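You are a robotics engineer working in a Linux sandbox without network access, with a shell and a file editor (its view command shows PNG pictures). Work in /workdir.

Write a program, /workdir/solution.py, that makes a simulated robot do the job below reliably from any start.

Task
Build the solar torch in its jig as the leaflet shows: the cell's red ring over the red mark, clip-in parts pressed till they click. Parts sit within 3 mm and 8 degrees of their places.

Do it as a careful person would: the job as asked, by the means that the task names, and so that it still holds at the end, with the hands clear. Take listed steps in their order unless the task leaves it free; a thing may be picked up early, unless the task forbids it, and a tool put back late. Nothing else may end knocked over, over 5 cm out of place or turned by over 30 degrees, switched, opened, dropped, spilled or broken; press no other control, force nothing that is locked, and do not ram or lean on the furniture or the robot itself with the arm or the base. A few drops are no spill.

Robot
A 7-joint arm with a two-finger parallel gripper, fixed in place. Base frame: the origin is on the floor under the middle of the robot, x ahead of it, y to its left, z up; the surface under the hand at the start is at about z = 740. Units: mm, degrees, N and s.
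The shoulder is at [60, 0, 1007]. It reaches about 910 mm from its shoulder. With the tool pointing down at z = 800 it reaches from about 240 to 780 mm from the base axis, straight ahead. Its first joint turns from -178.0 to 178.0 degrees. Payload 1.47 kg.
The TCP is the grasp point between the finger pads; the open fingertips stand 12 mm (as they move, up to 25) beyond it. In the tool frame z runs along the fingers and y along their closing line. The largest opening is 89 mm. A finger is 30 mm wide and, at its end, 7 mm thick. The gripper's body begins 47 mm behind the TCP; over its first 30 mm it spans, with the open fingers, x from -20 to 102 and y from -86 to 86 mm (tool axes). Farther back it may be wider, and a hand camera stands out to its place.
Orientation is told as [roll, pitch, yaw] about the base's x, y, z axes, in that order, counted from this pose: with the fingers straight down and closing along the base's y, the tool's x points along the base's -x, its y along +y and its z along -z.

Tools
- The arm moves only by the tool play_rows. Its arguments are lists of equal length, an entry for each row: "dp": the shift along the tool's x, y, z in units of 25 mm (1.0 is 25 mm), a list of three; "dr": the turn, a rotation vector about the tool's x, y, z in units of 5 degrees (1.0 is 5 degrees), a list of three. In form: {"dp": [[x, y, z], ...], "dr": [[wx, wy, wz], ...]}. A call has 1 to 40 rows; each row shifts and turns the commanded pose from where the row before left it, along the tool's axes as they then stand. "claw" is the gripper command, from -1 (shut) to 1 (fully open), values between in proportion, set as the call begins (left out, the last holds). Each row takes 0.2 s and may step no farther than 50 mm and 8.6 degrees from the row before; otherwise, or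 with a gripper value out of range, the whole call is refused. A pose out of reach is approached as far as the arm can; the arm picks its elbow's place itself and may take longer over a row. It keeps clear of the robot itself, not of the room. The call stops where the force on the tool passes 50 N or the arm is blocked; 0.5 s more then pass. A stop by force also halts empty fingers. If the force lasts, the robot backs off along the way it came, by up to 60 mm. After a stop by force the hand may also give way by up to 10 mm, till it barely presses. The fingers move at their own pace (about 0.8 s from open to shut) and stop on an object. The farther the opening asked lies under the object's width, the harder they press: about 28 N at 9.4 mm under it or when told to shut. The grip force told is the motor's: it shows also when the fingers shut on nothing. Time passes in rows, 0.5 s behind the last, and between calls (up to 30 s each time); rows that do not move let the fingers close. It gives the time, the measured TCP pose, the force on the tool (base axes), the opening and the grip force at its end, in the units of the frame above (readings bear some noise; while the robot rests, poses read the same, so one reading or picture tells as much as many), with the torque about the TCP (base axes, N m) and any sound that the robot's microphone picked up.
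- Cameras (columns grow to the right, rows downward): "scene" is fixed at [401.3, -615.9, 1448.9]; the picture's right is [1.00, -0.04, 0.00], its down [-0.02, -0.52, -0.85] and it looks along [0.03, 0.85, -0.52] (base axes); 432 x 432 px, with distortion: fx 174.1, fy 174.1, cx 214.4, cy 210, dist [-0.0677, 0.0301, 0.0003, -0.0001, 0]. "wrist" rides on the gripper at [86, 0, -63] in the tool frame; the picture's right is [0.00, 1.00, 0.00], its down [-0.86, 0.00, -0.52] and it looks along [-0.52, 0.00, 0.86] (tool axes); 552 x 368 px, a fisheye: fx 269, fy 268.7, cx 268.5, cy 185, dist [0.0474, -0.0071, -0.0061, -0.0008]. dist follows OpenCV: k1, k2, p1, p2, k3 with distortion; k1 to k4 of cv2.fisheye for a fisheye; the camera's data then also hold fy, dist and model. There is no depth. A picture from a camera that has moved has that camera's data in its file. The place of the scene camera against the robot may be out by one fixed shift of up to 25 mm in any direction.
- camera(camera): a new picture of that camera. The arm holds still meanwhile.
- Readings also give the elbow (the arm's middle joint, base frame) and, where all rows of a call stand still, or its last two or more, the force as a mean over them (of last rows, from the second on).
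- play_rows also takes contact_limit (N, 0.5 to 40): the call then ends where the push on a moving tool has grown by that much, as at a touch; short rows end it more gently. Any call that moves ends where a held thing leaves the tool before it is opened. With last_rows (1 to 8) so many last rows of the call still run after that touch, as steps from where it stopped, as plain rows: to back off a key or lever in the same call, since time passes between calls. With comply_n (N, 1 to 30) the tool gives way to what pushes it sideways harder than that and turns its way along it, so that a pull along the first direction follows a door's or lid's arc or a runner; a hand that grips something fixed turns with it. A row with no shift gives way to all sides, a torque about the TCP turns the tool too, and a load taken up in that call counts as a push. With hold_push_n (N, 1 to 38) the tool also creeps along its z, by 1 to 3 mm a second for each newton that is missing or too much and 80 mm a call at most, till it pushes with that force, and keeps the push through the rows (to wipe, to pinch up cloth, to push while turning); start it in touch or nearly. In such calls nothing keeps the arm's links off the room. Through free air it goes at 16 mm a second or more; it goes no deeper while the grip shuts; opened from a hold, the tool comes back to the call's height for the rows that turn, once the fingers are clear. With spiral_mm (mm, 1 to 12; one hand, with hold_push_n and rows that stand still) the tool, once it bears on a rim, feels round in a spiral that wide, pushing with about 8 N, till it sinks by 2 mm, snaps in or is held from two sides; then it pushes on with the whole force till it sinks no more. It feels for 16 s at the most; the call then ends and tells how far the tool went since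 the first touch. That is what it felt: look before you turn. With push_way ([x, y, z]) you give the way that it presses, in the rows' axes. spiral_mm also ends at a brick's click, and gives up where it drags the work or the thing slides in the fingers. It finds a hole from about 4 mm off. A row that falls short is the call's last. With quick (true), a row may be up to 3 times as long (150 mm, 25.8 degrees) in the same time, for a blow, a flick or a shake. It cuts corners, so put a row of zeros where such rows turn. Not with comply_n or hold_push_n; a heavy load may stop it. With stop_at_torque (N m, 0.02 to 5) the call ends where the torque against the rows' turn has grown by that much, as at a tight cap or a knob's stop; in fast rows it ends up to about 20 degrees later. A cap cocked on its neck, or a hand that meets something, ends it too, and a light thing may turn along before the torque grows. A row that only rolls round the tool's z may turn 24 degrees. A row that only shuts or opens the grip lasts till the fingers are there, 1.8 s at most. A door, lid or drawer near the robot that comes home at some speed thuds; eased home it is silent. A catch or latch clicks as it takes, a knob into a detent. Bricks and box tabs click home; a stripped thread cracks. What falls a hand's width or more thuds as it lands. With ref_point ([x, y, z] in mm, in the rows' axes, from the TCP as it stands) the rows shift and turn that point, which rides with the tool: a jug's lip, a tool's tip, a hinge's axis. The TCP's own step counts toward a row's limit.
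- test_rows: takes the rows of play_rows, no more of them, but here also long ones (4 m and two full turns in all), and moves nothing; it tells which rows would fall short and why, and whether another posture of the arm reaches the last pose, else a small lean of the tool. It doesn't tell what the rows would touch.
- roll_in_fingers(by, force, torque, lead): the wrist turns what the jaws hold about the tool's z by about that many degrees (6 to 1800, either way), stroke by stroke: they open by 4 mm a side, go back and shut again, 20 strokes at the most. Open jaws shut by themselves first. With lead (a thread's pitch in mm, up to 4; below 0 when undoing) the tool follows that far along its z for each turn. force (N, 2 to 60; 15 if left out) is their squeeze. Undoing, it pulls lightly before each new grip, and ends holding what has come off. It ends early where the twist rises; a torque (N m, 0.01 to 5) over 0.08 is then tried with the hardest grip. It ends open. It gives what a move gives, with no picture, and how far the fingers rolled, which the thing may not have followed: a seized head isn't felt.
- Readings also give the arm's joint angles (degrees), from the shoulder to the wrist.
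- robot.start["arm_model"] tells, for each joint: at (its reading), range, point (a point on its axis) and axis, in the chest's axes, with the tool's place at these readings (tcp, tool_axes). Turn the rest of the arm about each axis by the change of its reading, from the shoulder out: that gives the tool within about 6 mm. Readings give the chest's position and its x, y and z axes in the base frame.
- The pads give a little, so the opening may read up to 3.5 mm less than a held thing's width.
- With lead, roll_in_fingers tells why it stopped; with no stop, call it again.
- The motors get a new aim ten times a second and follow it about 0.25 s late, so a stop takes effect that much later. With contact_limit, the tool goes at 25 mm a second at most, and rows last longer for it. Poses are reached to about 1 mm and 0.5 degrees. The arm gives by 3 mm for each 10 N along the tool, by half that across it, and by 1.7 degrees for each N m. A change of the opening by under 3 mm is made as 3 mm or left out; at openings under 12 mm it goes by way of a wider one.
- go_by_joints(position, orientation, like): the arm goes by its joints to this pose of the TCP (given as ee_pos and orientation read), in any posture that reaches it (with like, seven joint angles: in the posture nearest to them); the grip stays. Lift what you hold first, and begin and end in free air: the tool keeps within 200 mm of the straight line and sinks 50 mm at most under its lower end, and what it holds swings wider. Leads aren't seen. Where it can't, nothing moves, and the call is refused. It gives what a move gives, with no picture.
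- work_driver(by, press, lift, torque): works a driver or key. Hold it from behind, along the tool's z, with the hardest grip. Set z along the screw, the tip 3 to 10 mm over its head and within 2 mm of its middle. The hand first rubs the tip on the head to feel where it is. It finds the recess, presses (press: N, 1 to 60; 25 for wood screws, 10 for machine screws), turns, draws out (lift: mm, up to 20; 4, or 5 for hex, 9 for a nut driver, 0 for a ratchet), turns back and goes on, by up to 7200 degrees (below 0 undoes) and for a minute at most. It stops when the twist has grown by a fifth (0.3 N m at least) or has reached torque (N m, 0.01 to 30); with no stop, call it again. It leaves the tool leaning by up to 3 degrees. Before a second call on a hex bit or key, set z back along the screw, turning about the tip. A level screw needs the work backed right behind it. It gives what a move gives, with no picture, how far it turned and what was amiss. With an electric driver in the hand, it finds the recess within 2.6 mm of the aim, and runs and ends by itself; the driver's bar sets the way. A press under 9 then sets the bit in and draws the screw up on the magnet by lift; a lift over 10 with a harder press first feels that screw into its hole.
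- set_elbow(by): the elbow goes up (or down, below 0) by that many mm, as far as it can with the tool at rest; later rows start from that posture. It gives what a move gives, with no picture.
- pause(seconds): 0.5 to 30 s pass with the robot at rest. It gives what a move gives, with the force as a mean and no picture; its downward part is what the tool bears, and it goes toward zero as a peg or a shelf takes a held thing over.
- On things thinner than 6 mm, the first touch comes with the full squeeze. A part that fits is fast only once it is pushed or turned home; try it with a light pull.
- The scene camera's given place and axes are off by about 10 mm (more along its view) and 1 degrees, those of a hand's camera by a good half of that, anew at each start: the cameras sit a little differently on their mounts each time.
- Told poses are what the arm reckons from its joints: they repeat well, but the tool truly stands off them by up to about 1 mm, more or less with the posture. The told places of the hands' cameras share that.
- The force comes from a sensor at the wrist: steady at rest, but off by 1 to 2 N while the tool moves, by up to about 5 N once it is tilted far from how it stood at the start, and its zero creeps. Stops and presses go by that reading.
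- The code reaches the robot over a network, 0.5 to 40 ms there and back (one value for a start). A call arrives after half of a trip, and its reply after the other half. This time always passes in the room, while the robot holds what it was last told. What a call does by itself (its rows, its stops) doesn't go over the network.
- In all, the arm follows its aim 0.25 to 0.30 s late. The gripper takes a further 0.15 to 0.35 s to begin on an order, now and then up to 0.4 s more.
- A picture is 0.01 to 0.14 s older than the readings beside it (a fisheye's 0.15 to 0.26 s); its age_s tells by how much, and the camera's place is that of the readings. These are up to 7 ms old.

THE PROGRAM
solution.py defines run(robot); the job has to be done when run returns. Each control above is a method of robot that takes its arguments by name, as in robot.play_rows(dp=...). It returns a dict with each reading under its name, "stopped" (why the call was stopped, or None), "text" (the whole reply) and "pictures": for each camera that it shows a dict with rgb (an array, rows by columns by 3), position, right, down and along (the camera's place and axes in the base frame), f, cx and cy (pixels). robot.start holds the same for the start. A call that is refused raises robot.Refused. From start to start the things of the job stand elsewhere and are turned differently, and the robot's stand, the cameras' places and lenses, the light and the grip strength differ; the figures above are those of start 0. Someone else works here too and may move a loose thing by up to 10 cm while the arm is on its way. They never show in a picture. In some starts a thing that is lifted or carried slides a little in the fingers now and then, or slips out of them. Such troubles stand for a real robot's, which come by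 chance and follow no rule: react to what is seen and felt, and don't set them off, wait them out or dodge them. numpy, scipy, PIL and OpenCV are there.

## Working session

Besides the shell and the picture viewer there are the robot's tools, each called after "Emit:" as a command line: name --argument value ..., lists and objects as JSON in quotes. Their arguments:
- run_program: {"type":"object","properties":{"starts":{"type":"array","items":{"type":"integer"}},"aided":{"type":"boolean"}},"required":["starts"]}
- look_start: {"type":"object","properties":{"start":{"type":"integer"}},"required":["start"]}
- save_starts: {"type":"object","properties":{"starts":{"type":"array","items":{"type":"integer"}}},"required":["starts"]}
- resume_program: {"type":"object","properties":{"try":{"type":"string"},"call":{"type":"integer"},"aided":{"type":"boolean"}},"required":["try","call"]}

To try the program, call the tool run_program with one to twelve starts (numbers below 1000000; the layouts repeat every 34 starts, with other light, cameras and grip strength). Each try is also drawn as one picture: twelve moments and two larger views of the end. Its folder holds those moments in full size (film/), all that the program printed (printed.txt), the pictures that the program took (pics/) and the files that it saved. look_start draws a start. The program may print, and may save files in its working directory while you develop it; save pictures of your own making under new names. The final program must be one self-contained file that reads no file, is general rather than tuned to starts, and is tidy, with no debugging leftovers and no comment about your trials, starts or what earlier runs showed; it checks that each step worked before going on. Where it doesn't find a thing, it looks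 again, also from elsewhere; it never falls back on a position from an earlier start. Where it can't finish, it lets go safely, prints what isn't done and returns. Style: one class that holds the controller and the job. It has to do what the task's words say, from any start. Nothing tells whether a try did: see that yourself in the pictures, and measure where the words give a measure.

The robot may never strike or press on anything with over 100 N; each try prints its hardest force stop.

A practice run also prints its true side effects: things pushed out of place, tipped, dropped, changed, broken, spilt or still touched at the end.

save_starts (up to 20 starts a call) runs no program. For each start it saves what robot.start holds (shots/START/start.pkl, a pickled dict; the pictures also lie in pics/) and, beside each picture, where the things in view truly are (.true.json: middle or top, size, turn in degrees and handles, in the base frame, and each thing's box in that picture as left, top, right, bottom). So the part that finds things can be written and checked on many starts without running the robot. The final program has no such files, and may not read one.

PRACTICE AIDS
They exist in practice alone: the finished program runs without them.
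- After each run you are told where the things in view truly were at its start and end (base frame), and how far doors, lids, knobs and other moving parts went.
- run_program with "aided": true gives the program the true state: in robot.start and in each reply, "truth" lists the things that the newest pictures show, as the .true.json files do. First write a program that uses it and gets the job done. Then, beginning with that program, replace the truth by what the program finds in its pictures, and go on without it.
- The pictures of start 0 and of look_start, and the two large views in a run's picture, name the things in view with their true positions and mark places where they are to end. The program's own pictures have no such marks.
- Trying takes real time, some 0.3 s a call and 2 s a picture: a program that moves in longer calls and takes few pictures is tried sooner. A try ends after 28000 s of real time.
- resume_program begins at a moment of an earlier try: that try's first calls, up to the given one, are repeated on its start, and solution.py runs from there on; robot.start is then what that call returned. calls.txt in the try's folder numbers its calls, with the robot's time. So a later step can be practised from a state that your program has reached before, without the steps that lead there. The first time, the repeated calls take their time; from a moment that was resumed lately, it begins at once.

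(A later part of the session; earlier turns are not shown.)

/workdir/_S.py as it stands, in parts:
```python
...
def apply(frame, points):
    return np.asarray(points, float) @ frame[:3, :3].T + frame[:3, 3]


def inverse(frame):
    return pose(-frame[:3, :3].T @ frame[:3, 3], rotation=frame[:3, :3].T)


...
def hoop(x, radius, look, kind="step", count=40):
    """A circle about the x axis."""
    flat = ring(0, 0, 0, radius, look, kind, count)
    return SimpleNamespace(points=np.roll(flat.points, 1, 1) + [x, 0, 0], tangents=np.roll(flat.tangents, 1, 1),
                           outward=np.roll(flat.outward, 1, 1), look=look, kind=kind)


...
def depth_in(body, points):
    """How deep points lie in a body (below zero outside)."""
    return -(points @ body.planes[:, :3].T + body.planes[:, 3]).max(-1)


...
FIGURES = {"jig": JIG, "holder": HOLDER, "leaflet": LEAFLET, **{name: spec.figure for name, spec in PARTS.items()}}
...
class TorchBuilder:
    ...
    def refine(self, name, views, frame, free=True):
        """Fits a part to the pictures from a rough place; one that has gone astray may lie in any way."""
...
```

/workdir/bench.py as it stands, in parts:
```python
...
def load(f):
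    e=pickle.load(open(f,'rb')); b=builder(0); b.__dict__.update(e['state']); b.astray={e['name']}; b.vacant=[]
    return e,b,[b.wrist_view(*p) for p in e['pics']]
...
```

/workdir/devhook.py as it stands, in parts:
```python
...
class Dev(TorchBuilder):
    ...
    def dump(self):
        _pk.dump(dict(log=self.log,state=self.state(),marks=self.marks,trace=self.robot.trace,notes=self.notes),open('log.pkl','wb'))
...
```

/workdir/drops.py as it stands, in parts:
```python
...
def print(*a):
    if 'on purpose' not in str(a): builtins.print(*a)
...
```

```bash
cd /workdir && cat > t25.py <<'EOF'
from bench import *
rows=pickle.load(open('t24.pk','rb')); cur=None; out=[]
for lab,c,sh in rows:
    if cur!=c['f']: e,b,V=load(f"bench/{c['f']}.pkl"); cur=c['f']
    t=b.refine('lens',V,c['frame']); pv=np.array([(p.sum(),len(p)) for p in t.per_view]); face=sh[:,2]
    pts=apply(t.frame,hoop(0,20,None).points); 
    pen=max(depth_in(body,apply(inverse(fr),pts)).max() for n,fr in b.where.items() if n in('jig','holder','leaflet','cell','solar panel','yellow shell') for body in FIGURES[n].bulk)
    out.append((lab,c,pv,face,sh[:,0].sum()/max(1,sh[:,1].sum()),t.score/max(t.share,1e-6),pen))
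pickle.dump(out,open('t25.pk','wb'))
EOF
python3 t25.py; cat > t26.py <<'EOF'
import pickle,numpy as np
R=pickle.load(open('t25.pk','rb'))
for nm,f in (('old',lambda pv,fa,g,k,p:k*pv[:,0].sum()/max(20,pv[:,1].sum())),
 ('face',lambda pv,fa,g,k,p:k*(pv[:,0]*fa).sum()/max(40,(pv[:,1]*fa).sum())),
 ('face+.1',lambda pv,fa,g,k,p:k*(pv[:,0]*(fa+.1)).sum()/max(50,(pv[:,1]*(fa+.1)).sum())),
 ('face*grey',lambda pv,fa,g,k,p:k*g*(pv[:,0]*fa).sum()/max(40,(pv[:,1]*fa).sum())),
 ('face+.1*grey',lambda pv,fa,g,k,p:k*g*(pv[:,0]*(fa+.1)).sum()/max(50,(pv[:,1]*(fa+.1)).sum())),):
    S=[(f(*r[2:]),r) for r in R]
    print(nm,'\n T',np.round(sorted(s for s,r in S if r[0])[:9],2),'\n F',np.round(sorted(-s for s,r in S if not r[0])[:14],2))
for s,r in sorted(S,key=lambda t:-t[0]):
    if (not r[0] and s>.33) or (r[0] and s<.6): print(r[0],r[1]['f'][5:],round(s,2),r[1]['at'],r[2].round().tolist(),r[3].round(1),round(r[4],2),round(r[6],1))
EOF
python3 t26.py
```

```text
old 
 T [0.51 0.51 0.52 0.53 0.58 0.58 0.59 0.61 0.69] 
 F [-0.64 -0.6  -0.59 -0.58 -0.58 -0.56 -0.56 -0.55 -0.55 -0.54 -0.54 -0.54
 -0.53 -0.53]
face 
 T [0.5  0.5  0.54 0.57 0.59 0.64 0.64 0.65 0.68] 
 F [-0.56 -0.54 -0.49 -0.49 -0.45 -0.45 -0.41 -0.39 -0.39 -0.39 -0.38 -0.38
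 -0.38 -0.37]
face+.1 
 T [0.5  0.55 0.56 0.57 0.58 0.62 0.62 0.65 0.67] 
 F [-0.55 -0.53 -0.51 -0.49 -0.46 -0.45 -0.45 -0.45 -0.44 -0.44 -0.44 -0.44
 -0.43 -0.43]
face*grey 
 T [0.5  0.5  0.53 0.56 0.57 0.59 0.6  0.64 0.65] 
 F [-0.39 -0.39 -0.36 -0.32 -0.32 -0.32 -0.31 -0.3  -0.3  -0.28 -0.27 -0.25
 -0.24 -0.23]
face+.1*grey 
 T [0.5  0.54 0.56 0.57 0.58 0.6  0.61 0.62 0.62] 
 F [-0.43 -0.42 -0.4  -0.38 -0.38 -0.36 -0.35 -0.35 -0.32 -0.29 -0.28 -0.27
 -0.27 -0.26]
True 037_45_350 0.58 [128. 175.  23.] [[32.0, 46.0], [34.0, 62.0], [23.0, 46.0]] [0.3 0.  0.4] 1.0 6.2
True 055_170_462 0.57 [116. 142.  26.] [[28.0, 49.0], [17.0, 49.0], [30.0, 46.0]] [0.3 0.1 0.5] 1.0 6.6
True 055_173_591 0.56 [118. 115.  26.] [[32.0, 49.0], [21.0, 46.0], [25.0, 49.0]] [0.4 0.1 0.3] 1.0 6.7
True 055_170_514 0.54 [77. -0. 44.] [[31.0, 70.0], [52.0, 68.0], [39.0, 68.0]] [0.3 0.1 0.5] 0.98 -4.4
True 055_182_464 0.5 [ 75. 106.  17.] [[35.0, 66.0], [42.0, 66.0], [24.0, 66.0]] [0.9 0.8 0.9] 1.0 -1.6
False 055_176_650 0.43 [-27. -23.  28.] [[31.0, 62.0], [17.0, 47.0], [45.0, 66.0]] [0.  0.6 0. ] 0.97 -5.4
False 055_176_397 0.42 [143. 260.  20.] [[20.0, 47.0], [8.0, 30.0], [44.0, 62.0]] [0.6 0.4 0. ] 1.0 -6.7
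False 055_173_597 0.4 [275. 115.  49.] [[0.0, 0.0], [27.0, 68.0], [33.0, 62.0]] [0.  0.5 0. ] 0.95 -37.8
False 033_28_380 0.38 [-29.  45.  34.] [[38.0, 66.0], [23.0, 70.0], [23.0, 66.0]] [0.  0.4 0.1] 1.0 -8.3
False 055_179_518 0.38 [-26. -23.  30.] [[37.0, 66.0], [20.0, 56.0], [27.0, 62.0]] [0.  0.6 0. ] 0.95 -6.8
False 055_173_642 0.36 [-10. -71.  23.] [[32.0, 55.0], [23.0, 49.0], [4.0, 22.0]] [0.8 0.8 0.4] 0.74 -15.8
False 055_176_528 0.35 [148. 234.  23.] [[27.0, 70.0], [0.0, 0.0], [29.0, 62.0]] [0.4 0.3 0. ] 0.99 -9.3
False 055_176_498 0.35 [  8. 249.  66.] [[23.0, 68.0], [53.0, 62.0], [24.0, 68.0]] [0.5 0.  0.5] 0.91 -11.6
```

```bash
cd /workdir && ls && wc -l src/*.py
```

```text
_S.py
__pycache__
ba.py
bench
bench.py
body.py
build.sh
cand.py
cand_lens.pk
col.py
cs.py
dev.py
devhook.py
devlib.py
drops.py
dropview.py
ed.py
explib.py
final.py
full.py
geo.py
lk.py
meas.py
mkbench.py
mkfinal.py
mont.py
near.py
notes.py
o1.txt
o2.txt
oor.py
p.out
pics
post.py
refine.py
refl_true.pkl
res.py
runs
seg.sh
shots
show.py
sl.py
slips.py
solution.py
src
src_bak_033
src_bak_037
src_bak_048
src_bak_051
src_bak_054
st.py
st2.py
start0
survey_body.txt
t1.py
t10.py
t11.py
t12.py
t13.py
t14.py
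t15.py
t16.py
t17.py
t18.py
t19.py
t2.py
t20.py
t21.py
t22.py
t23.py
t24.pk
t24.py
t25.pk
t25.py
t26.py
t3.py
t4.py
t5.py
t6.py
t7.py
t8.py
t9.py
tr.py
two.py
unused.py
v
verify.py
  247 src/a_head.py
  278 src/b_shapes.py
  186 src/c_parts.py
  269 src/d_ctrl.py
  342 src/e_survey.py
  288 src/f_handle.py
  112 src/g_job.py
    4 src/z_run.py
 1726 total
```

```bash
cd /workdir && cat src/a_head.py src/b_shapes.py src/c_parts.py
```

```text
"""Builds the solar torch in its jig, guided by the wrist camera and the force sensor.

Frames: the torch's x runs from its tail to its head, z points up and the origin lies in the middle
of the plane in which the two shells meet. Poses are 4x4 matrices; units are mm, degrees and N.
"""
from functools import lru_cache, partial
from itertools import product
from types import SimpleNamespace

import cv2
import numpy as np
from scipy.ndimage import gaussian_filter1d
from scipy.spatial import ConvexHull
from scipy.spatial.transform import Rotation

DOWN = np.diag([-1.0, 1.0, -1.0])
UP = np.array([0.0, 0.0, 1.0])
CAMERA = np.array([[0.0, -0.8558, -0.5173, 86.1],      # the wrist camera in the tool's frame
                   [1.0, 0.0, 0.0, 0.0],
                   [0.0, -0.5173, 0.8558, -62.7],
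                   [0.0, 0.0, 0.0, 1.0]])
SHOULDER = np.array([60.0, 0.0, 1007.0])
REACH = 642.0                 # from the shoulder to the wrist, with the elbow still a little bent
OPEN = 89.0
CLEAR_HEIGHT = 120.0
TALLEST = 70.0                # no thing of the kit stands higher over the bench
LEAN = 63.0
ENOUGH_ROOM = 2.5
UNSEEN = 0.5                  # what a point out of sight counts for in a search by colour
SAG, DRIFT = 0.4, 0.16        # how far the arm gives, upward and outward, for each newton of pressing


# ---------------------------------------------------------------------------------- geometry

def turn(vector):
    """Rotation matrix of a rotation vector in degrees."""
    return cv2.Rodrigues(np.radians(np.asarray(vector, float)))[0]


def turn_vector(matrix):
    return np.degrees(Rotation.from_matrix(matrix).as_rotvec())


def pose(position=(0, 0, 0), yaw=0.0, pitch=0.0, rotation=None):
    out = np.eye(4)
    out[:3, :3] = turn([0, 0, yaw]) @ turn([0, pitch, 0]) if rotation is None else rotation
    out[:3, 3] = position
    return out


def shift(x=0.0, y=0.0, z=0.0):
    return pose((x, y, z))


def rolled(angle):
    return pose(rotation=turn([angle, 0, 0]))


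def apply(frame, points):
    return np.asarray(points, float) @ frame[:3, :3].T + frame[:3, 3]


def inverse(frame):
    return pose(-frame[:3, :3].T @ frame[:3, 3], rotation=frame[:3, :3].T)


def heading(frame):
    return float(np.degrees(np.arctan2(frame[1, 0], frame[0, 0])))


def wrap(angle):
    return (angle + 180.0) % 360.0 - 180.0


def unit(vectors):
    vectors = np.asarray(vectors, float)
    return vectors / (np.linalg.norm(vectors, axis=-1, keepdims=True) + 1e-12)


def along_axis(position, axis):
    """A frame with x along an axis and y level."""
    return pose(position, np.degrees(np.arctan2(axis[1], axis[0])), -elevation(axis))


def elevation(axis):
    return float(np.degrees(np.arctan2(axis[2], np.hypot(axis[0], axis[1]))))


def hand(position, yaw, pitch=0.0):
    """Pose of the tool. With yaw 0 its camera stands on the -x side and looks towards +x."""
    return pose(position, yaw, pitch) @ pose(rotation=DOWN)


def tip_depth(gap):
    """How far the fingertips stand beyond the TCP at this opening."""
    return np.sqrt(55.0 ** 2 - (gap / 2 - 9.0) ** 2) - 29.85


def azimuth(position):
    return float(np.degrees(np.arctan2(position[1] - SHOULDER[1], position[0] - SHOULDER[0])))


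def outward(position):
    return unit((position - SHOULDER) * [1, 1, 0])


def overreach(tool):
    """How much too short the arm is for a pose of the tool."""
    position, along, out = tool[:3, 3], tool[:3, 2], outward(tool[:3, 3])
    wrist = position - 247 * along - 76 * unit(out - (out @ along) * along)
    return max(0.0, np.linalg.norm(wrist - SHOULDER) - REACH)


def within_reach(tool):
    """The same pose or, where the arm is too short for it, one that leans outward about the fingertips."""
    tips = pose(apply(tool, (0, 0, 22)))
    for _ in range(4):
        lean = np.cross(outward(tips[:3, 3]), UP) * min(10.0, overreach(tool) / 4.7)
        tool = tips @ pose(rotation=turn(lean)) @ inverse(tips) @ tool
    return tool


def yaw_and_lean(tool):
    """Splits the tool's turn into a yaw and a lean from the upright."""
    axis = np.cross(UP, -tool[:3, 2])
    lean = unit(axis) * np.degrees(np.arctan2(np.linalg.norm(axis), -tool[2, 2]))
    return heading(turn(-lean) @ tool[:3, :3] @ DOWN), lean


def lean_of(tool):
    return float(np.degrees(np.arccos(np.clip(-tool[2, 2], -1, 1))))


def wrist_angle(tool):
    """The angle that the last joint takes at this pose of the tool."""
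    return wrap(azimuth(tool[:3, 3]) + 180.0 - yaw_and_lean(tool)[0])


def easier(tool):
    """The same pose, or the one turned half round where that keeps the last joint off its end."""
    return tool if abs(wrist_angle(tool)) < 150 else tool @ pose(yaw=180)


# ----------------------------------------------------------------------------------- cameras

def project(view, points):
    """Pixels of points that are given in the camera's own axes."""
    radius = np.hypot(points[..., 0], points[..., 1]) + 1e-9
    k = view.dist
    if view.fisheye:
        angle = np.arctan2(radius, points[..., 2])
        a2 = angle * angle
        bent = angle * (1 + a2 * (k[0] + a2 * (k[1] + a2 * (k[2] + a2 * k[3]))))
    else:
        slope = np.minimum(radius / np.maximum(points[..., 2], 1e-6), 3.0)
        bent = slope * (1 + k[0] * slope ** 2 + k[1] * slope ** 4)
    return points[..., :2] * (bent / radius)[..., None] * view.focal + view.centre


def pixels(view, points):
    """Pixels of points that are given in the base frame."""
    return project(view, (np.asarray(points, float) - view.pose[:3, 3]) @ view.pose[:3, :3])


def sample(image, where, outside=0.0):
    where = np.asarray(where, np.float32)
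    grid = where if where.ndim == 3 else where[None]
    out = cv2.remap(image, grid[..., 0], grid[..., 1], cv2.INTER_LINEAR,
                    borderMode=cv2.BORDER_CONSTANT, borderValue=outside)
    return out if where.ndim == 3 else out[0]


def cue(view, name):
    """A picture in which one kind of surface stands out."""
    if name not in view.cues:
        red, green, blue = cv2.split(view.rgb)
        view.cues[name] = {
            "any": lambda: view.rgb,
            "light": lambda: red,
            "dark": lambda: -np.maximum(red, green),
            "red": lambda: red - np.maximum(green, blue),
            "yellow": lambda: (red + green) / 2 - blue,
            "green": lambda: green - (red + blue) / 2,
        }[name]()
    return view.cues[name]


def plan_view(view, image, frame, x_range, y_range, step):
    """The image as seen from above in the x-y plane of a frame, and where that is in sight."""
    xs, ys = np.meshgrid(np.arange(*x_range, step), np.arange(*y_range, step))
    where = pixels(view, apply(frame, np.dstack([xs, ys, np.zeros_like(xs)])))
    return sample(image, where), sample(view.clear, where)


def best_views(views, point, count=4):
    """The numbers of the nearest views that have a point in plain sight."""
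    in_sight = [k for k, view in enumerate(views)
                if sample(view.clear, pixels(view, point + 12 * np.vstack([np.eye(3), -np.eye(3)]))).mean() > 0.8]
    return sorted(in_sight, key=lambda k: np.linalg.norm(views[k].pose[:3, 3] - point))[:count]


def cover(view, name):
    """Per pixel, from 0 to 1: how much it looks like this material."""
    def ramp(value, low, high):
        return ((value - low) / (high - low)).clip(0, 1)

    if name not in view.covers:
        red, green, blue = cv2.split(cv2.GaussianBlur(view.rgb, (0, 0), 0.7) + 4)
        warm, cool = red / green, blue / green
        view.covers[name] = {
            "bench": lambda: ramp(warm, 0.8, 0.65) * ramp(np.abs(cool - 1), 0.4, 0.3),
            "other": lambda: 1 - cover(view, "bench"),
            "grey": lambda: ramp(warm, 0.65, 0.85) * ramp(cool, 0.5, 0.65) * ramp(red, 25, 50),
            "black": lambda: ramp(warm, 0.7, 0.85) * ramp(cool, 1.4, 1.25) * ramp(green, 105, 80),
            "yellow": lambda: ramp(cool, 0.65, 0.45) * ramp(warm, 0.75, 0.9) * ramp(warm, 1.5, 1.3),
            "green": lambda: ramp(cool, 0.8, 0.62) * ramp(warm, 0.8, 0.65),
            "board": lambda: ramp(cool, 0.9, 0.8) * ramp(cool, 0.5, 0.6) * ramp(warm, 0.76, 0.62),
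            "orange": lambda: ramp(warm, 1.3, 1.7) * ramp(red / blue, 1.6, 2.2),
            "blue": lambda: ramp(cool, 1.12, 1.27) * ramp(blue / red, 1.15, 1.3) * ramp(warm, 0.55, 0.7),
        }[name]()
    return view.covers[name]


def tint(view, names):
    return np.max([cover(view, name) for name in names], 0)


def best_matches(plan, outline, angles, count, step):
    """Where a filled outline with a free margin matches a map best: score, column, row and angle of each place."""
    size = np.linalg.norm(outline, axis=1).max()
    half = int((size + 9) / step) + 2
    scores = []
    for angle in angles:
        inside = np.zeros((2 * half + 1,) * 2, np.uint8)
        corners = np.asarray(outline) @ turn([0, 0, angle])[:2, :2].T / step + half
        cv2.fillPoly(inside, [np.round(corners * 16).astype(np.int32)], 1, shift=4)
        away = cv2.distanceTransform(1 - inside, cv2.DIST_L2, 3) * step
        border = (away > 3) & (away <= 9)
        scores.append(cv2.filter2D(plan, -1, inside / inside.sum() - border / border.sum(),
                                   borderType=cv2.BORDER_CONSTANT))
    best, which = np.max(scores, 0), np.argmax(scores, 0)
    found = []
    for _ in range(count):
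        _, score, _, (column, row) = cv2.minMaxLoc(best)
        found.append((score, column, row, angles[which[row, column]]))
        cv2.circle(best, (column, row), int((size + 10) / step), -1, -1)
    return found


# ------------------------------------------------------------------------------------ shapes

def solid(corners, look="any", creases=True):
    """A convex body with its faces and edges; look names the cue that shows its outline."""
    corners = np.asarray(corners, float)
    hull = ConvexHull(corners)
    normals = hull.equations[:, :3]
    edges = [(np.delete(face, k), i, j) for i, face in enumerate(hull.simplices)
             for k, j in enumerate(hull.neighbors[i]) if j > i and normals[i] @ normals[j] < 0.99995]
    ends, left, right = (np.array(column) for column in zip(*edges))
    start, span = corners[ends[:, 0]], corners[ends[:, 1]] - corners[ends[:, 0]]
    counts = np.ceil(np.linalg.norm(span, axis=1) / 2.5).astype(int)
    owner = np.repeat(np.arange(len(counts)), counts)
    share = np.concatenate([(np.arange(n) + 0.5) / n for n in counts])
    _, distinct = np.unique(hull.equations.round(4), axis=0, return_index=True)
    return SimpleNamespace(planes=hull.equations[distinct], corners=corners[hull.vertices], look=look,
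                           creases=creases, points=start[owner] + span[owner] * share[:, None],
                           tangents=unit(span)[owner], left=normals[left][owner], right=normals[right][owner])


def box(xs, ys, zs, look="any", creases=True):
    return solid([(x, y, z) for x in xs for y in ys for z in zs], look, creases)


def turned(profile, look="any", arc=(0, 360), sides=32, creases=False):
    """A body of revolution about x, from pairs of x and radius."""
    angles = np.radians(np.linspace(*arc, sides + 1))
    return solid([(x, r * np.cos(a), r * np.sin(a)) for x, r in profile for a in angles], look, creases)


def line(corners, look, kind="step", closed=False, spacing=2.0):
    """Points along a level line. A step falls off to the right of its way; a ridge is a bright strip."""
    corners = np.asarray(corners, float)
    points, tangents = [], []
    for a, b in zip(corners, np.roll(corners, -1, 0) if closed else corners[1:]):
        count = max(1, int(round(np.linalg.norm(b - a) / spacing)))
        points.extend(a + (b - a) * (np.arange(count)[:, None] + 0.5) / count)
        tangents.extend([unit(b - a)] * count)
    return SimpleNamespace(points=np.array(points), tangents=np.array(tangents),
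                           outward=np.cross(tangents, UP), look=look, kind=kind)


def patch(xs, ys, z, look, kind="step", spacing=2.0):
    return line([(xs[0], ys[0], z), (xs[1], ys[0], z), (xs[1], ys[1], z), (xs[0], ys[1], z)],
                look, kind, True, spacing)


def ring(x, y, z, radius, look, kind="step", count=20):
    angles = np.linspace(0, 2 * np.pi, count, endpoint=False)
    reach = radius / np.cos(np.pi / count)
    return line([(x + reach * np.cos(a), y + reach * np.sin(a), z) for a in angles], look, kind, True, 99.0)


def hoop(x, radius, look, kind="step", count=40):
    """A circle about the x axis."""
    flat = ring(0, 0, 0, radius, look, kind, count)
    return SimpleNamespace(points=np.roll(flat.points, 1, 1) + [x, 0, 0], tangents=np.roll(flat.tangents, 1, 1),
                           outward=np.roll(flat.outward, 1, 1), look=look, kind=kind)


def shape(solids=(), lines=(), bulk=None):
    """A figure: bodies that show and hide edges, lines drawn on them, and the room that it takes."""
    solids = list(solids)
    return SimpleNamespace(solids=solids, lines=list(lines), bulk=list(solids if bulk is None else bulk))


def fingers(gap, grown=0.0, look=None):
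    """The fingers and their links in the tool's frame."""
    tip, inner, g = tip_depth(gap), gap / 2, grown
    return shape(part for s in (1, -1) for part in (
        box((-15 - g, 15 + g), (s * (inner - g), s * (inner + 6.5 + g)), (tip - 38, tip + g), look, False),
        solid([(x, s * (inner + y), tip - z) for x in (-13 - g, 13 + g) for y, z in (
            (5, 0.5 - g), (7 + g, 0.5 - g), (14 + g, 16 - g), (14 + g, 40), (5, 40))], None),
        solid([(x, s * y, z) for x in (-20 - g, 20 + g) for y, z in (
            (inner + 2 - g, tip - 38 + g), (inner + 22 + g, tip - 38 + g), (inner + 42 + g, tip - 54),
            (inner + 42 + g, -80), (0, -80), (inner * 0.6, tip - 62))], None)))


@lru_cache(maxsize=None)
def gripper(gap):
    """The bodies of the whole hand: fingers, palm, camera and wrist."""
    return fingers(gap).solids + [box((-22, 22), (-48, 48), (-80, -47)), box((20, 104), (-35, 35), (-95, -47)),
                                  box((-52, 52), (-52, 52), (-260, -80))]


def gather(things, points=()):
    """Bodies in their frames and loose points, merged for quick tests of distance."""
    bodies = [(body, frame) for solids, frame in things for body in solids]
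    planes = [body.planes @ inverse(frame) for body, frame in bodies]
    return SimpleNamespace(planes=np.vstack(planes), firsts=np.cumsum([0] + [len(p) for p in planes[:-1]]),
                           points=np.vstack([apply(frame, body.points[::2]) for body, frame in bodies]
                                            + [np.reshape(points, (-1, 3))]))


def distance(fixed, moving, frame):
    """About how far two gathered sets of bodies stand apart, the second of them in a frame."""
    def nearest(bodies, points):
        heights = points @ bodies.planes[:, :3].T + bodies.planes[:, 3]
        return np.maximum.reduceat(heights, bodies.firsts, 1).min()
    return min(nearest(fixed, apply(frame, moving.points)), nearest(moving, apply(inverse(frame), fixed.points)))
< truncated lines 350-475 >
...s[:, :, 0]]) / cell)[order]
        best = np.repeat(order[np.sort(np.unique(niche, axis=0, return_index=True)[1])[:keep]], 12)
        jitter = (np.arange(len(best)) % 12 > 0)[:, None] * random.normal(0, spread, (2, len(best), 3))
        centres, turns = centres[best] + jitter[0], turns[best] @ Rotation.from_rotvec(jitter[1] / levers).as_matrix()
    return [pose(centre, rotation=rotation) for centre, rotation in zip(centres[::12], turns[::12])]


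def scatter(corners, spot, height, pitch, roll):
    """Many random middles and turns of a body that rests up to a height over a spot."""
    random, count = np.random.default_rng(1), 20000
    angles = np.column_stack([random.uniform(-180, 180, count), random.normal(0, (pitch, roll), (count, 2))])
    turns = Rotation.from_euler("ZYX", angles, degrees=True).as_matrix()
    centres = spot + random.uniform(-22, 22, (count, 3)) * [1, 1, 0]
    centres[:, 2] += height * random.uniform(size=count) ** 1.5 - (turns[:, 2] @ corners.T).min(1)
    return centres - turns @ corners.mean(0) * [1, 1, 0], turns


def search_circles(views, fields, circles, start):
    """The likeliest frames of a round part: its circles (x, radius, weight) have to follow edges in the pictures."""
    def rate(blurred, centres, turns):
        total = 0
        for (x, radius, weight), (view, field) in product(circles, zip(views, blurred)):
            at = pixels(view, in_frames(hoop(x, radius, None, count=24).points, centres, turns)).astype(np.float32)
            u, v = np.moveaxis(np.roll(at, -1, 1) - np.roll(at, 1, 1), 2, 0)
            cosine, sine = np.moveaxis(sample(field, at), 2, 0)
            total += weight * (((v * v - u * u) * cosine - 2 * u * v * sine) / (u * u + v * v + 1.0)).mean(1)
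        return total

    return [along_axis(frame[:3, 3], frame[:3, 0]) for frame in evolve(rate, fields, *start, (np.inf, 23, 23), 8)]


def inner_points(bodies):
    """Some points that lie just inside the edges of bodies."""
    points = np.vstack([body.points for body in bodies])
    middle, size = (points.max(0) + points.min(0)) / 2, np.ptp(points, axis=0) / 2
    return middle + (points[::len(points) // 50 + 1] - middle) * (1 - 2 / size).clip(0)


def filled(views, covers, points):
    """For each view, the share of points (along the last but one axis) that show a colour."""
    return [sample(image, pixels(view, points), UNSEEN).mean(-1) for view, image in zip(views, covers)]


def search_filled(views, covers, points, start):
    """The likeliest frames of a part whose inner points have to show its colour in every picture."""
    def rate(blurred, centres, turns):
        return sum(filled(views, blurred, in_frames(points, centres, turns)))

    length, width, _ = np.ptp(points, axis=0) / 2
    covers = [np.maximum(image, UNSEEN * (1 - view.clear)) for view, image in zip(views, covers)]
    return evolve(rate, covers, *start, (width, length, length), 6)


# ---------------------------------------------------------------------------- the kit's parts

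def both_sides(xs, ys, zs, look="any"):
    return [box(xs, (s * ys[0], s * ys[1]), zs, look) for s in (1, -1)]


def saddle(xs):
    cheek = [(19.1, 22.7), (19.1, 31), (21.9, 34.1), (30, 34.1), (30, 22.7)]
    return [box(xs, (-30, 30), (8, 22.7))] + [solid([(x, s * y, z) for x in xs for y, z in cheek]) for s in (1, -1)]


def end_stop(side, top):
    section = [(83.5, 8), (83.5, top - 3), (85.6, top), (92.9, top), (92.9, 8)]
    return solid([(side * x, y, z) for x, z in section for y in (-18, 18)])


def shell_wall(inset):
    """The line of the lower shell's wall, from one side of the head round the tail to the other."""
    side = [(-82.4 + inset, 19.8), (36, 19.8), (40, 22.8), (45, 24.8), (52, 26.1), (60, 26.7), (66, 26.8)]
    return [(x, y - inset, 0) for x, y in side[::-1]] + [(x, inset - y, 0) for x, y in side]


HEAD_PROFILE = [(33, 17.0), (36, 19.3), (40, 22.6), (45, 24.8), (52, 26.1), (60, 26.7), (68, 26.8), (76, 26.3),
                (83, 25.4)]

JIG = shape([box((-107.5, 107.5), (-39.6, 39.6), (0, 8), None), *saddle((-74.9, -56.9)), *saddle((7, 25)),
             box((59.9, 79.9), (-16, 16), (8, 13.4)), end_stop(-1, 35.1), end_stop(1, 26.4),
             *(box((x - 3, x + 3), (y - 3, y + 3), (8, 9), None) for x in (-100, 100) for y in (-32, 32))],
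            [patch((-107.5, 107.5), (-39.6, 39.6), 8, "light", spacing=2.5)])
JIG_PLATE = shape([], [patch((-107.5, 107.5), (-39.6, 39.6), 8, "light", spacing=4)])
HOLDER = shape([], [patch((-120, 120), (-45, 45), 14, "light", spacing=4)],
               [box((-120, 120), (-45, 45), (0, 14)), box((38.7, 46), (-0.5, 25.5), (14, 38)),
                box((60, 69.7), (1, 24), (14, 16.5)), box((67.5, 69.7), (1, 24), (14, 20.5)),
                box((-11, 1), (14, 26), (14, 21.5)), box((-95, -55), (15, 29), (14, 21.5)),
                box((-108.5, -41), (-35, -13), (9, 14)), box((102, 106), (-5, 33), (3, 14))])      # two are pockets
FLOORS = [("holder", (104, 14), (5, 24), 3), ("holder", (-75, -24), (34, 10), 9), ("holder", (0, 0), (117, 42), 14),
          ("jig", (0, 0), (104, 36), 8)]       # on which plate, the middle, half the size and the height of each
LEAFLET = shape([], [], [solid([(x, y, z) for x in (-215, 215) for y, z in ((0, 0), (153, 265), (195, 0))])])


def rectangle(x, y):
    return [(-x, -y), (x, -y), (x, y), (-x, y)]


def disc(radius):
    return [(radius * np.cos(angle), radius * np.sin(angle)) for angle in np.radians(range(0, 361, 20))]


def half_shell(side, look):
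    """The outside of a shell: side is -1 for the lower one and 1 for the upper one."""
    section = [(19.7, 0), (19.3, 9), (17.5, 14.5), (13, 17)]
    body = solid([(x, s * y, side * z) for x in (-82.3, 36) for s in (1, -1) for y, z in section], look, False)
    return [body, turned(HEAD_PROFILE, look, (0, 180 * side), 16)]


SHELL_OUTLINE = [(x, y) for x, y, _ in shell_wall(0)] + [(83, -25), (83, 25)]
GREEN = shape([*both_sides((-83, 36), (18, 19.8), (-17, -0.3), None), box((-5.5, -3.5), (-5, 5), (-17, -0.7), None)],
              [line(shell_wall(0.9), "green", "ridge"), patch((-19.3, -6.2), (-7.1, 7.1), -15, "red", spacing=1.0),
               *(line([(x, -4, -0.2), (x, 4, -0.2)], "light", "ridge", spacing=0.7) for x in (-74, -4.3))],
              half_shell(-1, None))
YELLOW = shape(half_shell(1, "yellow"), [ring(15, 0, 17.51, 4, "dark"),
                                         *(patch((x - 2.5, x + 2.5), (-3, 3), 17.52, "red", spacing=0.8)
                                           for x in (-59.3, -14.3))])
CELL = shape([turned([(-32.3, 8.2), (-31.5, 9.1), (31.5, 9.1), (32.3, 8.2)], "any")])
BOARD = shape([box((-5.7, 5.7), (-5.7, 5.7), (1.6, 10.5), None)],
              [patch((-15.5, 15.5), (-13.6, 13.6), 1.6, "green", spacing=1.5), ring(0, 0, 14.6, 2.4, "light")],
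              [box((-15.5, 15.5), (-13.5, 13.5), (0, 1.6)), box((-6, 6), (-6, 6), (1.6, 14.6))])
BARE_BOARD = shape([box((-15.5, 15.5), (-13.6, 13.6), (0, 1.6), "any", False)])
PANEL = shape([], [patch((-32, 32), (-13, 13), 3, "dark")], [box((-32, 32), (-13, 13), (0, 3))])
LENS = shape([turned([(-1.5, 21.5), (-0.7, 22.7), (0.7, 22.7), (1.5, 21.5)])], bulk=[turned([(-1.5, 23), (1.5, 23)])])
BUTTON = shape([solid(turned([(0, 5), (4, 6.5), (9.3, 6.5), (10, 5.8)], sides=20).corners[:, ::-1], "red", False)])
REFLECTOR = shape([turned([(-1.3, 22.8), (1.3, 22.8)]), turned([(-24.8, 8), (-18.6, 8)], creases=True),
                   turned([(-18.6, 7.9), (-14, 12.7), (-8, 16.7), (-1.3, 20)])], [hoop(1.32, 19.4, "any")])


def new_hold(origin, width, crosswise=False, avoid=(), thin=False):
    """A place on a part for the pads: y is their closing line, and they must keep clear of some of its bodies.

    At a thin hold the fingers have to feel their way down to what the part lies on.
    """
    return SimpleNamespace(frame=pose(origin, 90 * crosswise), width=width, avoid=list(avoid), thin=thin)


def shell_holds(figure, heights):
    body, head = figure.bulk
    avoid = [solid(body.corners * [1, 0.85, 1]), head]
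    return [new_hold((x, 0, z), 39.6, False, avoid) for x in (-30, -62, 8) for z in heights]


def squared(held, hold):
    """A part's frame in the tool once the pads have centred a hold and turned it flat to them."""
    between = held @ hold.frame
    ahead, across = unit(between[:3, 0] * [1, 0, 1]), [0, np.sign(between[1, 1]), 0]
    flat = np.column_stack([ahead, across, np.cross(ahead, across)])
    return pose(between[:3, 3] * [1, 0, 1], rotation=flat) @ inverse(hold.frame)


def layings(spec, held, hold):
    """Poses of the tool that lay a held part on the origin, turned more or less far towards rest, with their costs."""
    at_rest, bodies = spec.rest @ inverse(held), gripper(hold.width)
    for left in sorted({max(0, lean_of(at_rest) - limit) for limit in (75, 60, 52, 45, 38, 30, 0)}):
        tool = pose(rotation=turn(-unit(yaw_and_lean(at_rest)[1]) * left)) @ at_rest
        bottom, (x, y, _) = lowest(spec.figure.bulk, tool @ held), (tool @ held)[:3, 3]
        fall = max(0, bottom - lowest(bodies[:6], tool), bottom - lowest(bodies[6:], tool) + 8)
        cost = fall / 1.5 + max(0, lean_of(tool) - 45) / 5 + 12 * left / spec.rights + 80 * (left > spec.rights + 3)
        yield cost, shift(-x, -y, 3 + fall - bottom) @ tool


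def new_part(figure, seat, grip, holds, hover, gate, squeeze=12.0, home=None, rest=pose(), rights=50, likes=(pose(),),
             outline=None, colours=(), circles=None, mark=None, under=None, in_hand=None, tops=(), clips=False,
             ledge=None, sure=0.55):
    """What the job needs to know of a part.

    seat: its frame in the torch; home: its frame in the holder; rest: its frame when it lies on the bench;
    rights: the tilt from which it falls back to rest; likes: turns that leave it as it is;
    grip: the hold that sets it in; holds: those to move it by; squeeze: how far under its width the fingers are sent;
    outline, colours (of its top and its underside), circles: what it is searched by;
    mark: a box round the edges that tell it best; under, in_hand: how it looks overturned and between the fingers;
    sure: the share of its edges that has to be found;
    hover: a height over the seat at which it touches nothing; gate: it has gone in if it gets lower than this,
    or if the fingertips get down to the ledge of the torch;
    tops: x and z of points on it once it is home, with the hand's yaw to touch them; clips: it has to click.
    """
    return SimpleNamespace(**locals())


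SPINS = [rolled(angle) for angle in range(0, 360, 15)]
BOWL = solid(REFLECTOR.bulk[2].corners * [1, 0.85, 0.85] + [3, 0, 0])
PARTS = {
    "green shell": new_part(
        GREEN, seat=pose(), grip=new_hold((-24, 0, -12.5), 39.6), holds=shell_holds(GREEN, (-12.5, -4.5)),
        hover=18, gate=2.5, rest=pose((0, 0, 22.5), pitch=-4.2), rights=65, outline=SHELL_OUTLINE, colours=["green"],
        mark=box((-21, -5), (-9, 9), (-16, -14)), under=shape(half_shell(-1, "green"))),
    "cell": new_part(
        CELL, seat=shift(-39.7, 0, -6), grip=new_hold((0, 0, 0.5), 18),
        holds=[new_hold((0, 0, 0), 18), new_hold((0, 0, 0), 64.6, True)],
        hover=19, gate=8.0, home=pose((-75, -24, 18), 180), rest=shift(z=9), likes=SPINS, outline=rectangle(32, 9),
        colours=["blue", "orange"], tops=[(-39.7, 2.5, 180)], clips=True, ledge=2.5),
    "switch board": new_part(
        BOARD, seat=shift(15.3, 0, -1.2), grip=new_hold((0, 0, 8.3), 12, False, BARE_BOARD.bulk),
        holds=[new_hold((0, 0, 8.3), 12, True, BARE_BOARD.bulk), new_hold((0, 0, 0.8), 27, thin=True),
               new_hold((0, 0, 0.8), 31, True, thin=True)],
        hover=8, gate=2.2, home=shift(-5, 20, 22), rights=76, outline=rectangle(15, 13), colours=["board"],
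        mark=box((-4, 4), (-4, 4), (14, 15)), under=shape(BARE_BOARD.solids, bulk=BOARD.bulk), in_hand=BARE_BOARD),
    "reflector": new_part(
        REFLECTOR, seat=shift(69.8), grip=new_hold((0, 0, -1), 45.6),
        holds=[new_hold((0, 0, -1), 45.6), new_hold((-21.7, 0, -1), 16, False, [REFLECTOR.bulk[0], BOWL])],
        hover=14, gate=1.0, rest=pose((0, 0, 20), pitch=-32), rights=35, likes=SPINS, outline=disc(20),
        circles=[(0, 22.8, 2), (1.3, 19.4, 1), (-24.8, 8, 1)], mark=box((-30, -5), (-30, 30), (-30, 30)),
        tops=[(43.5, 8, 90)], ledge=0, sure=0.52),
    "lens": new_part(
        LENS, seat=shift(76.3), grip=new_hold((12.4, 0, -1), 46, thin=True), holds=[new_hold((0, 0, 0), 46, thin=True)],
        hover=14, gate=1.0, home=shift(104, 14, 26), rest=pose((0, 0, 1.5), pitch=90),
        likes=[spin @ pose(yaw=yaw) for yaw in (0, 180) for spin in SPINS], outline=disc(28) + disc(18)[::-1],
        circles=[(-0.7, 22.7, 1), (0.7, 22.7, 1)], tops=[(87.7, 22.2, 180), (43.5, 8, 90)], ledge=0, sure=0.3),
    "yellow shell": new_part(
        YELLOW, seat=pose(), grip=new_hold((-10, 0, 5.5), 39.6), holds=shell_holds(YELLOW, (5.5, 12)),
        hover=14, gate=6.0, rights=65, outline=SHELL_OUTLINE, colours=["yellow"],
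        mark=box((-65, 22), (-6, 6), (17, 18)), under=shape(half_shell(1, "yellow")),
        tops=[(-37, 17.4, 180)], clips=True, sure=0.5),
    "solar panel": new_part(
        PANEL, seat=shift(-36.8, 0, 17.4), grip=new_hold((0, 0, 2.2), 26, thin=True),
        holds=[*(new_hold((x, 0, 1.5), 26, thin=True) for x in (0, -18, 18)),
               new_hold((0, 0, 1.5), 64, True, thin=True)],
        hover=8, gate=4.0, squeeze=4, home=shift(-75, 22, 22), rights=76, outline=rectangle(32, 13),
        colours=["blue", "black"], under=shape([box((-32, 32), (-13, 13), (0, 3), "any", False)]),
        tops=[(-37, 20.3, 180)], clips=True),
    "push button": new_part(
        BUTTON, seat=shift(15, 0, 17.1), grip=new_hold((0, 0, 6), 13),
        holds=[new_hold((0, 0, z), 13) for z in (6, 8, 9.7)],
        hover=10, gate=5.0, squeeze=4, rights=32, likes=[pose(yaw=yaw) for yaw in range(0, 360, 15)], outline=disc(6.5),
        colours=["orange"], tops=[(15, 27.1, 180)], clips=True),
}
OVERLAP = 2.5                 # how far the fingertips reach beyond a hold
RISE = 2.9                    # how far over a thin hold they begin to feel
FIGURES = {"jig": JIG, "holder": HOLDER, "leaflet": LEAFLET, **{name: spec.figure for name, spec in PARTS.items()}}
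LOOSE = ("push button", "reflector", "yellow shell")
SWINGING = ("green shell", "reflector", "yellow shell")       # these are held away from their middle of mass
SPINNING = ("cell", "reflector", "lens")                      # these are alike all round their x
ROUND = ("reflector", "lens", "push button")
BENCH = (360, 310)            # how far from the jig parts are searched for
NUDGES = [shift(9), shift(-9), shift(1.5), shift(-1.5), shift(z=2), shift(z=-2), pose(yaw=5), pose(yaw=-5),
          pose(pitch=5), pose(pitch=-5), rolled(8), rolled(-8), pose()]
SEARCH = [(0, 0), (1, 0), (-1, 0), (0, 1), (0, -1), (2, 0), (-2, 0), (3, 0), (-3, 0)]
```

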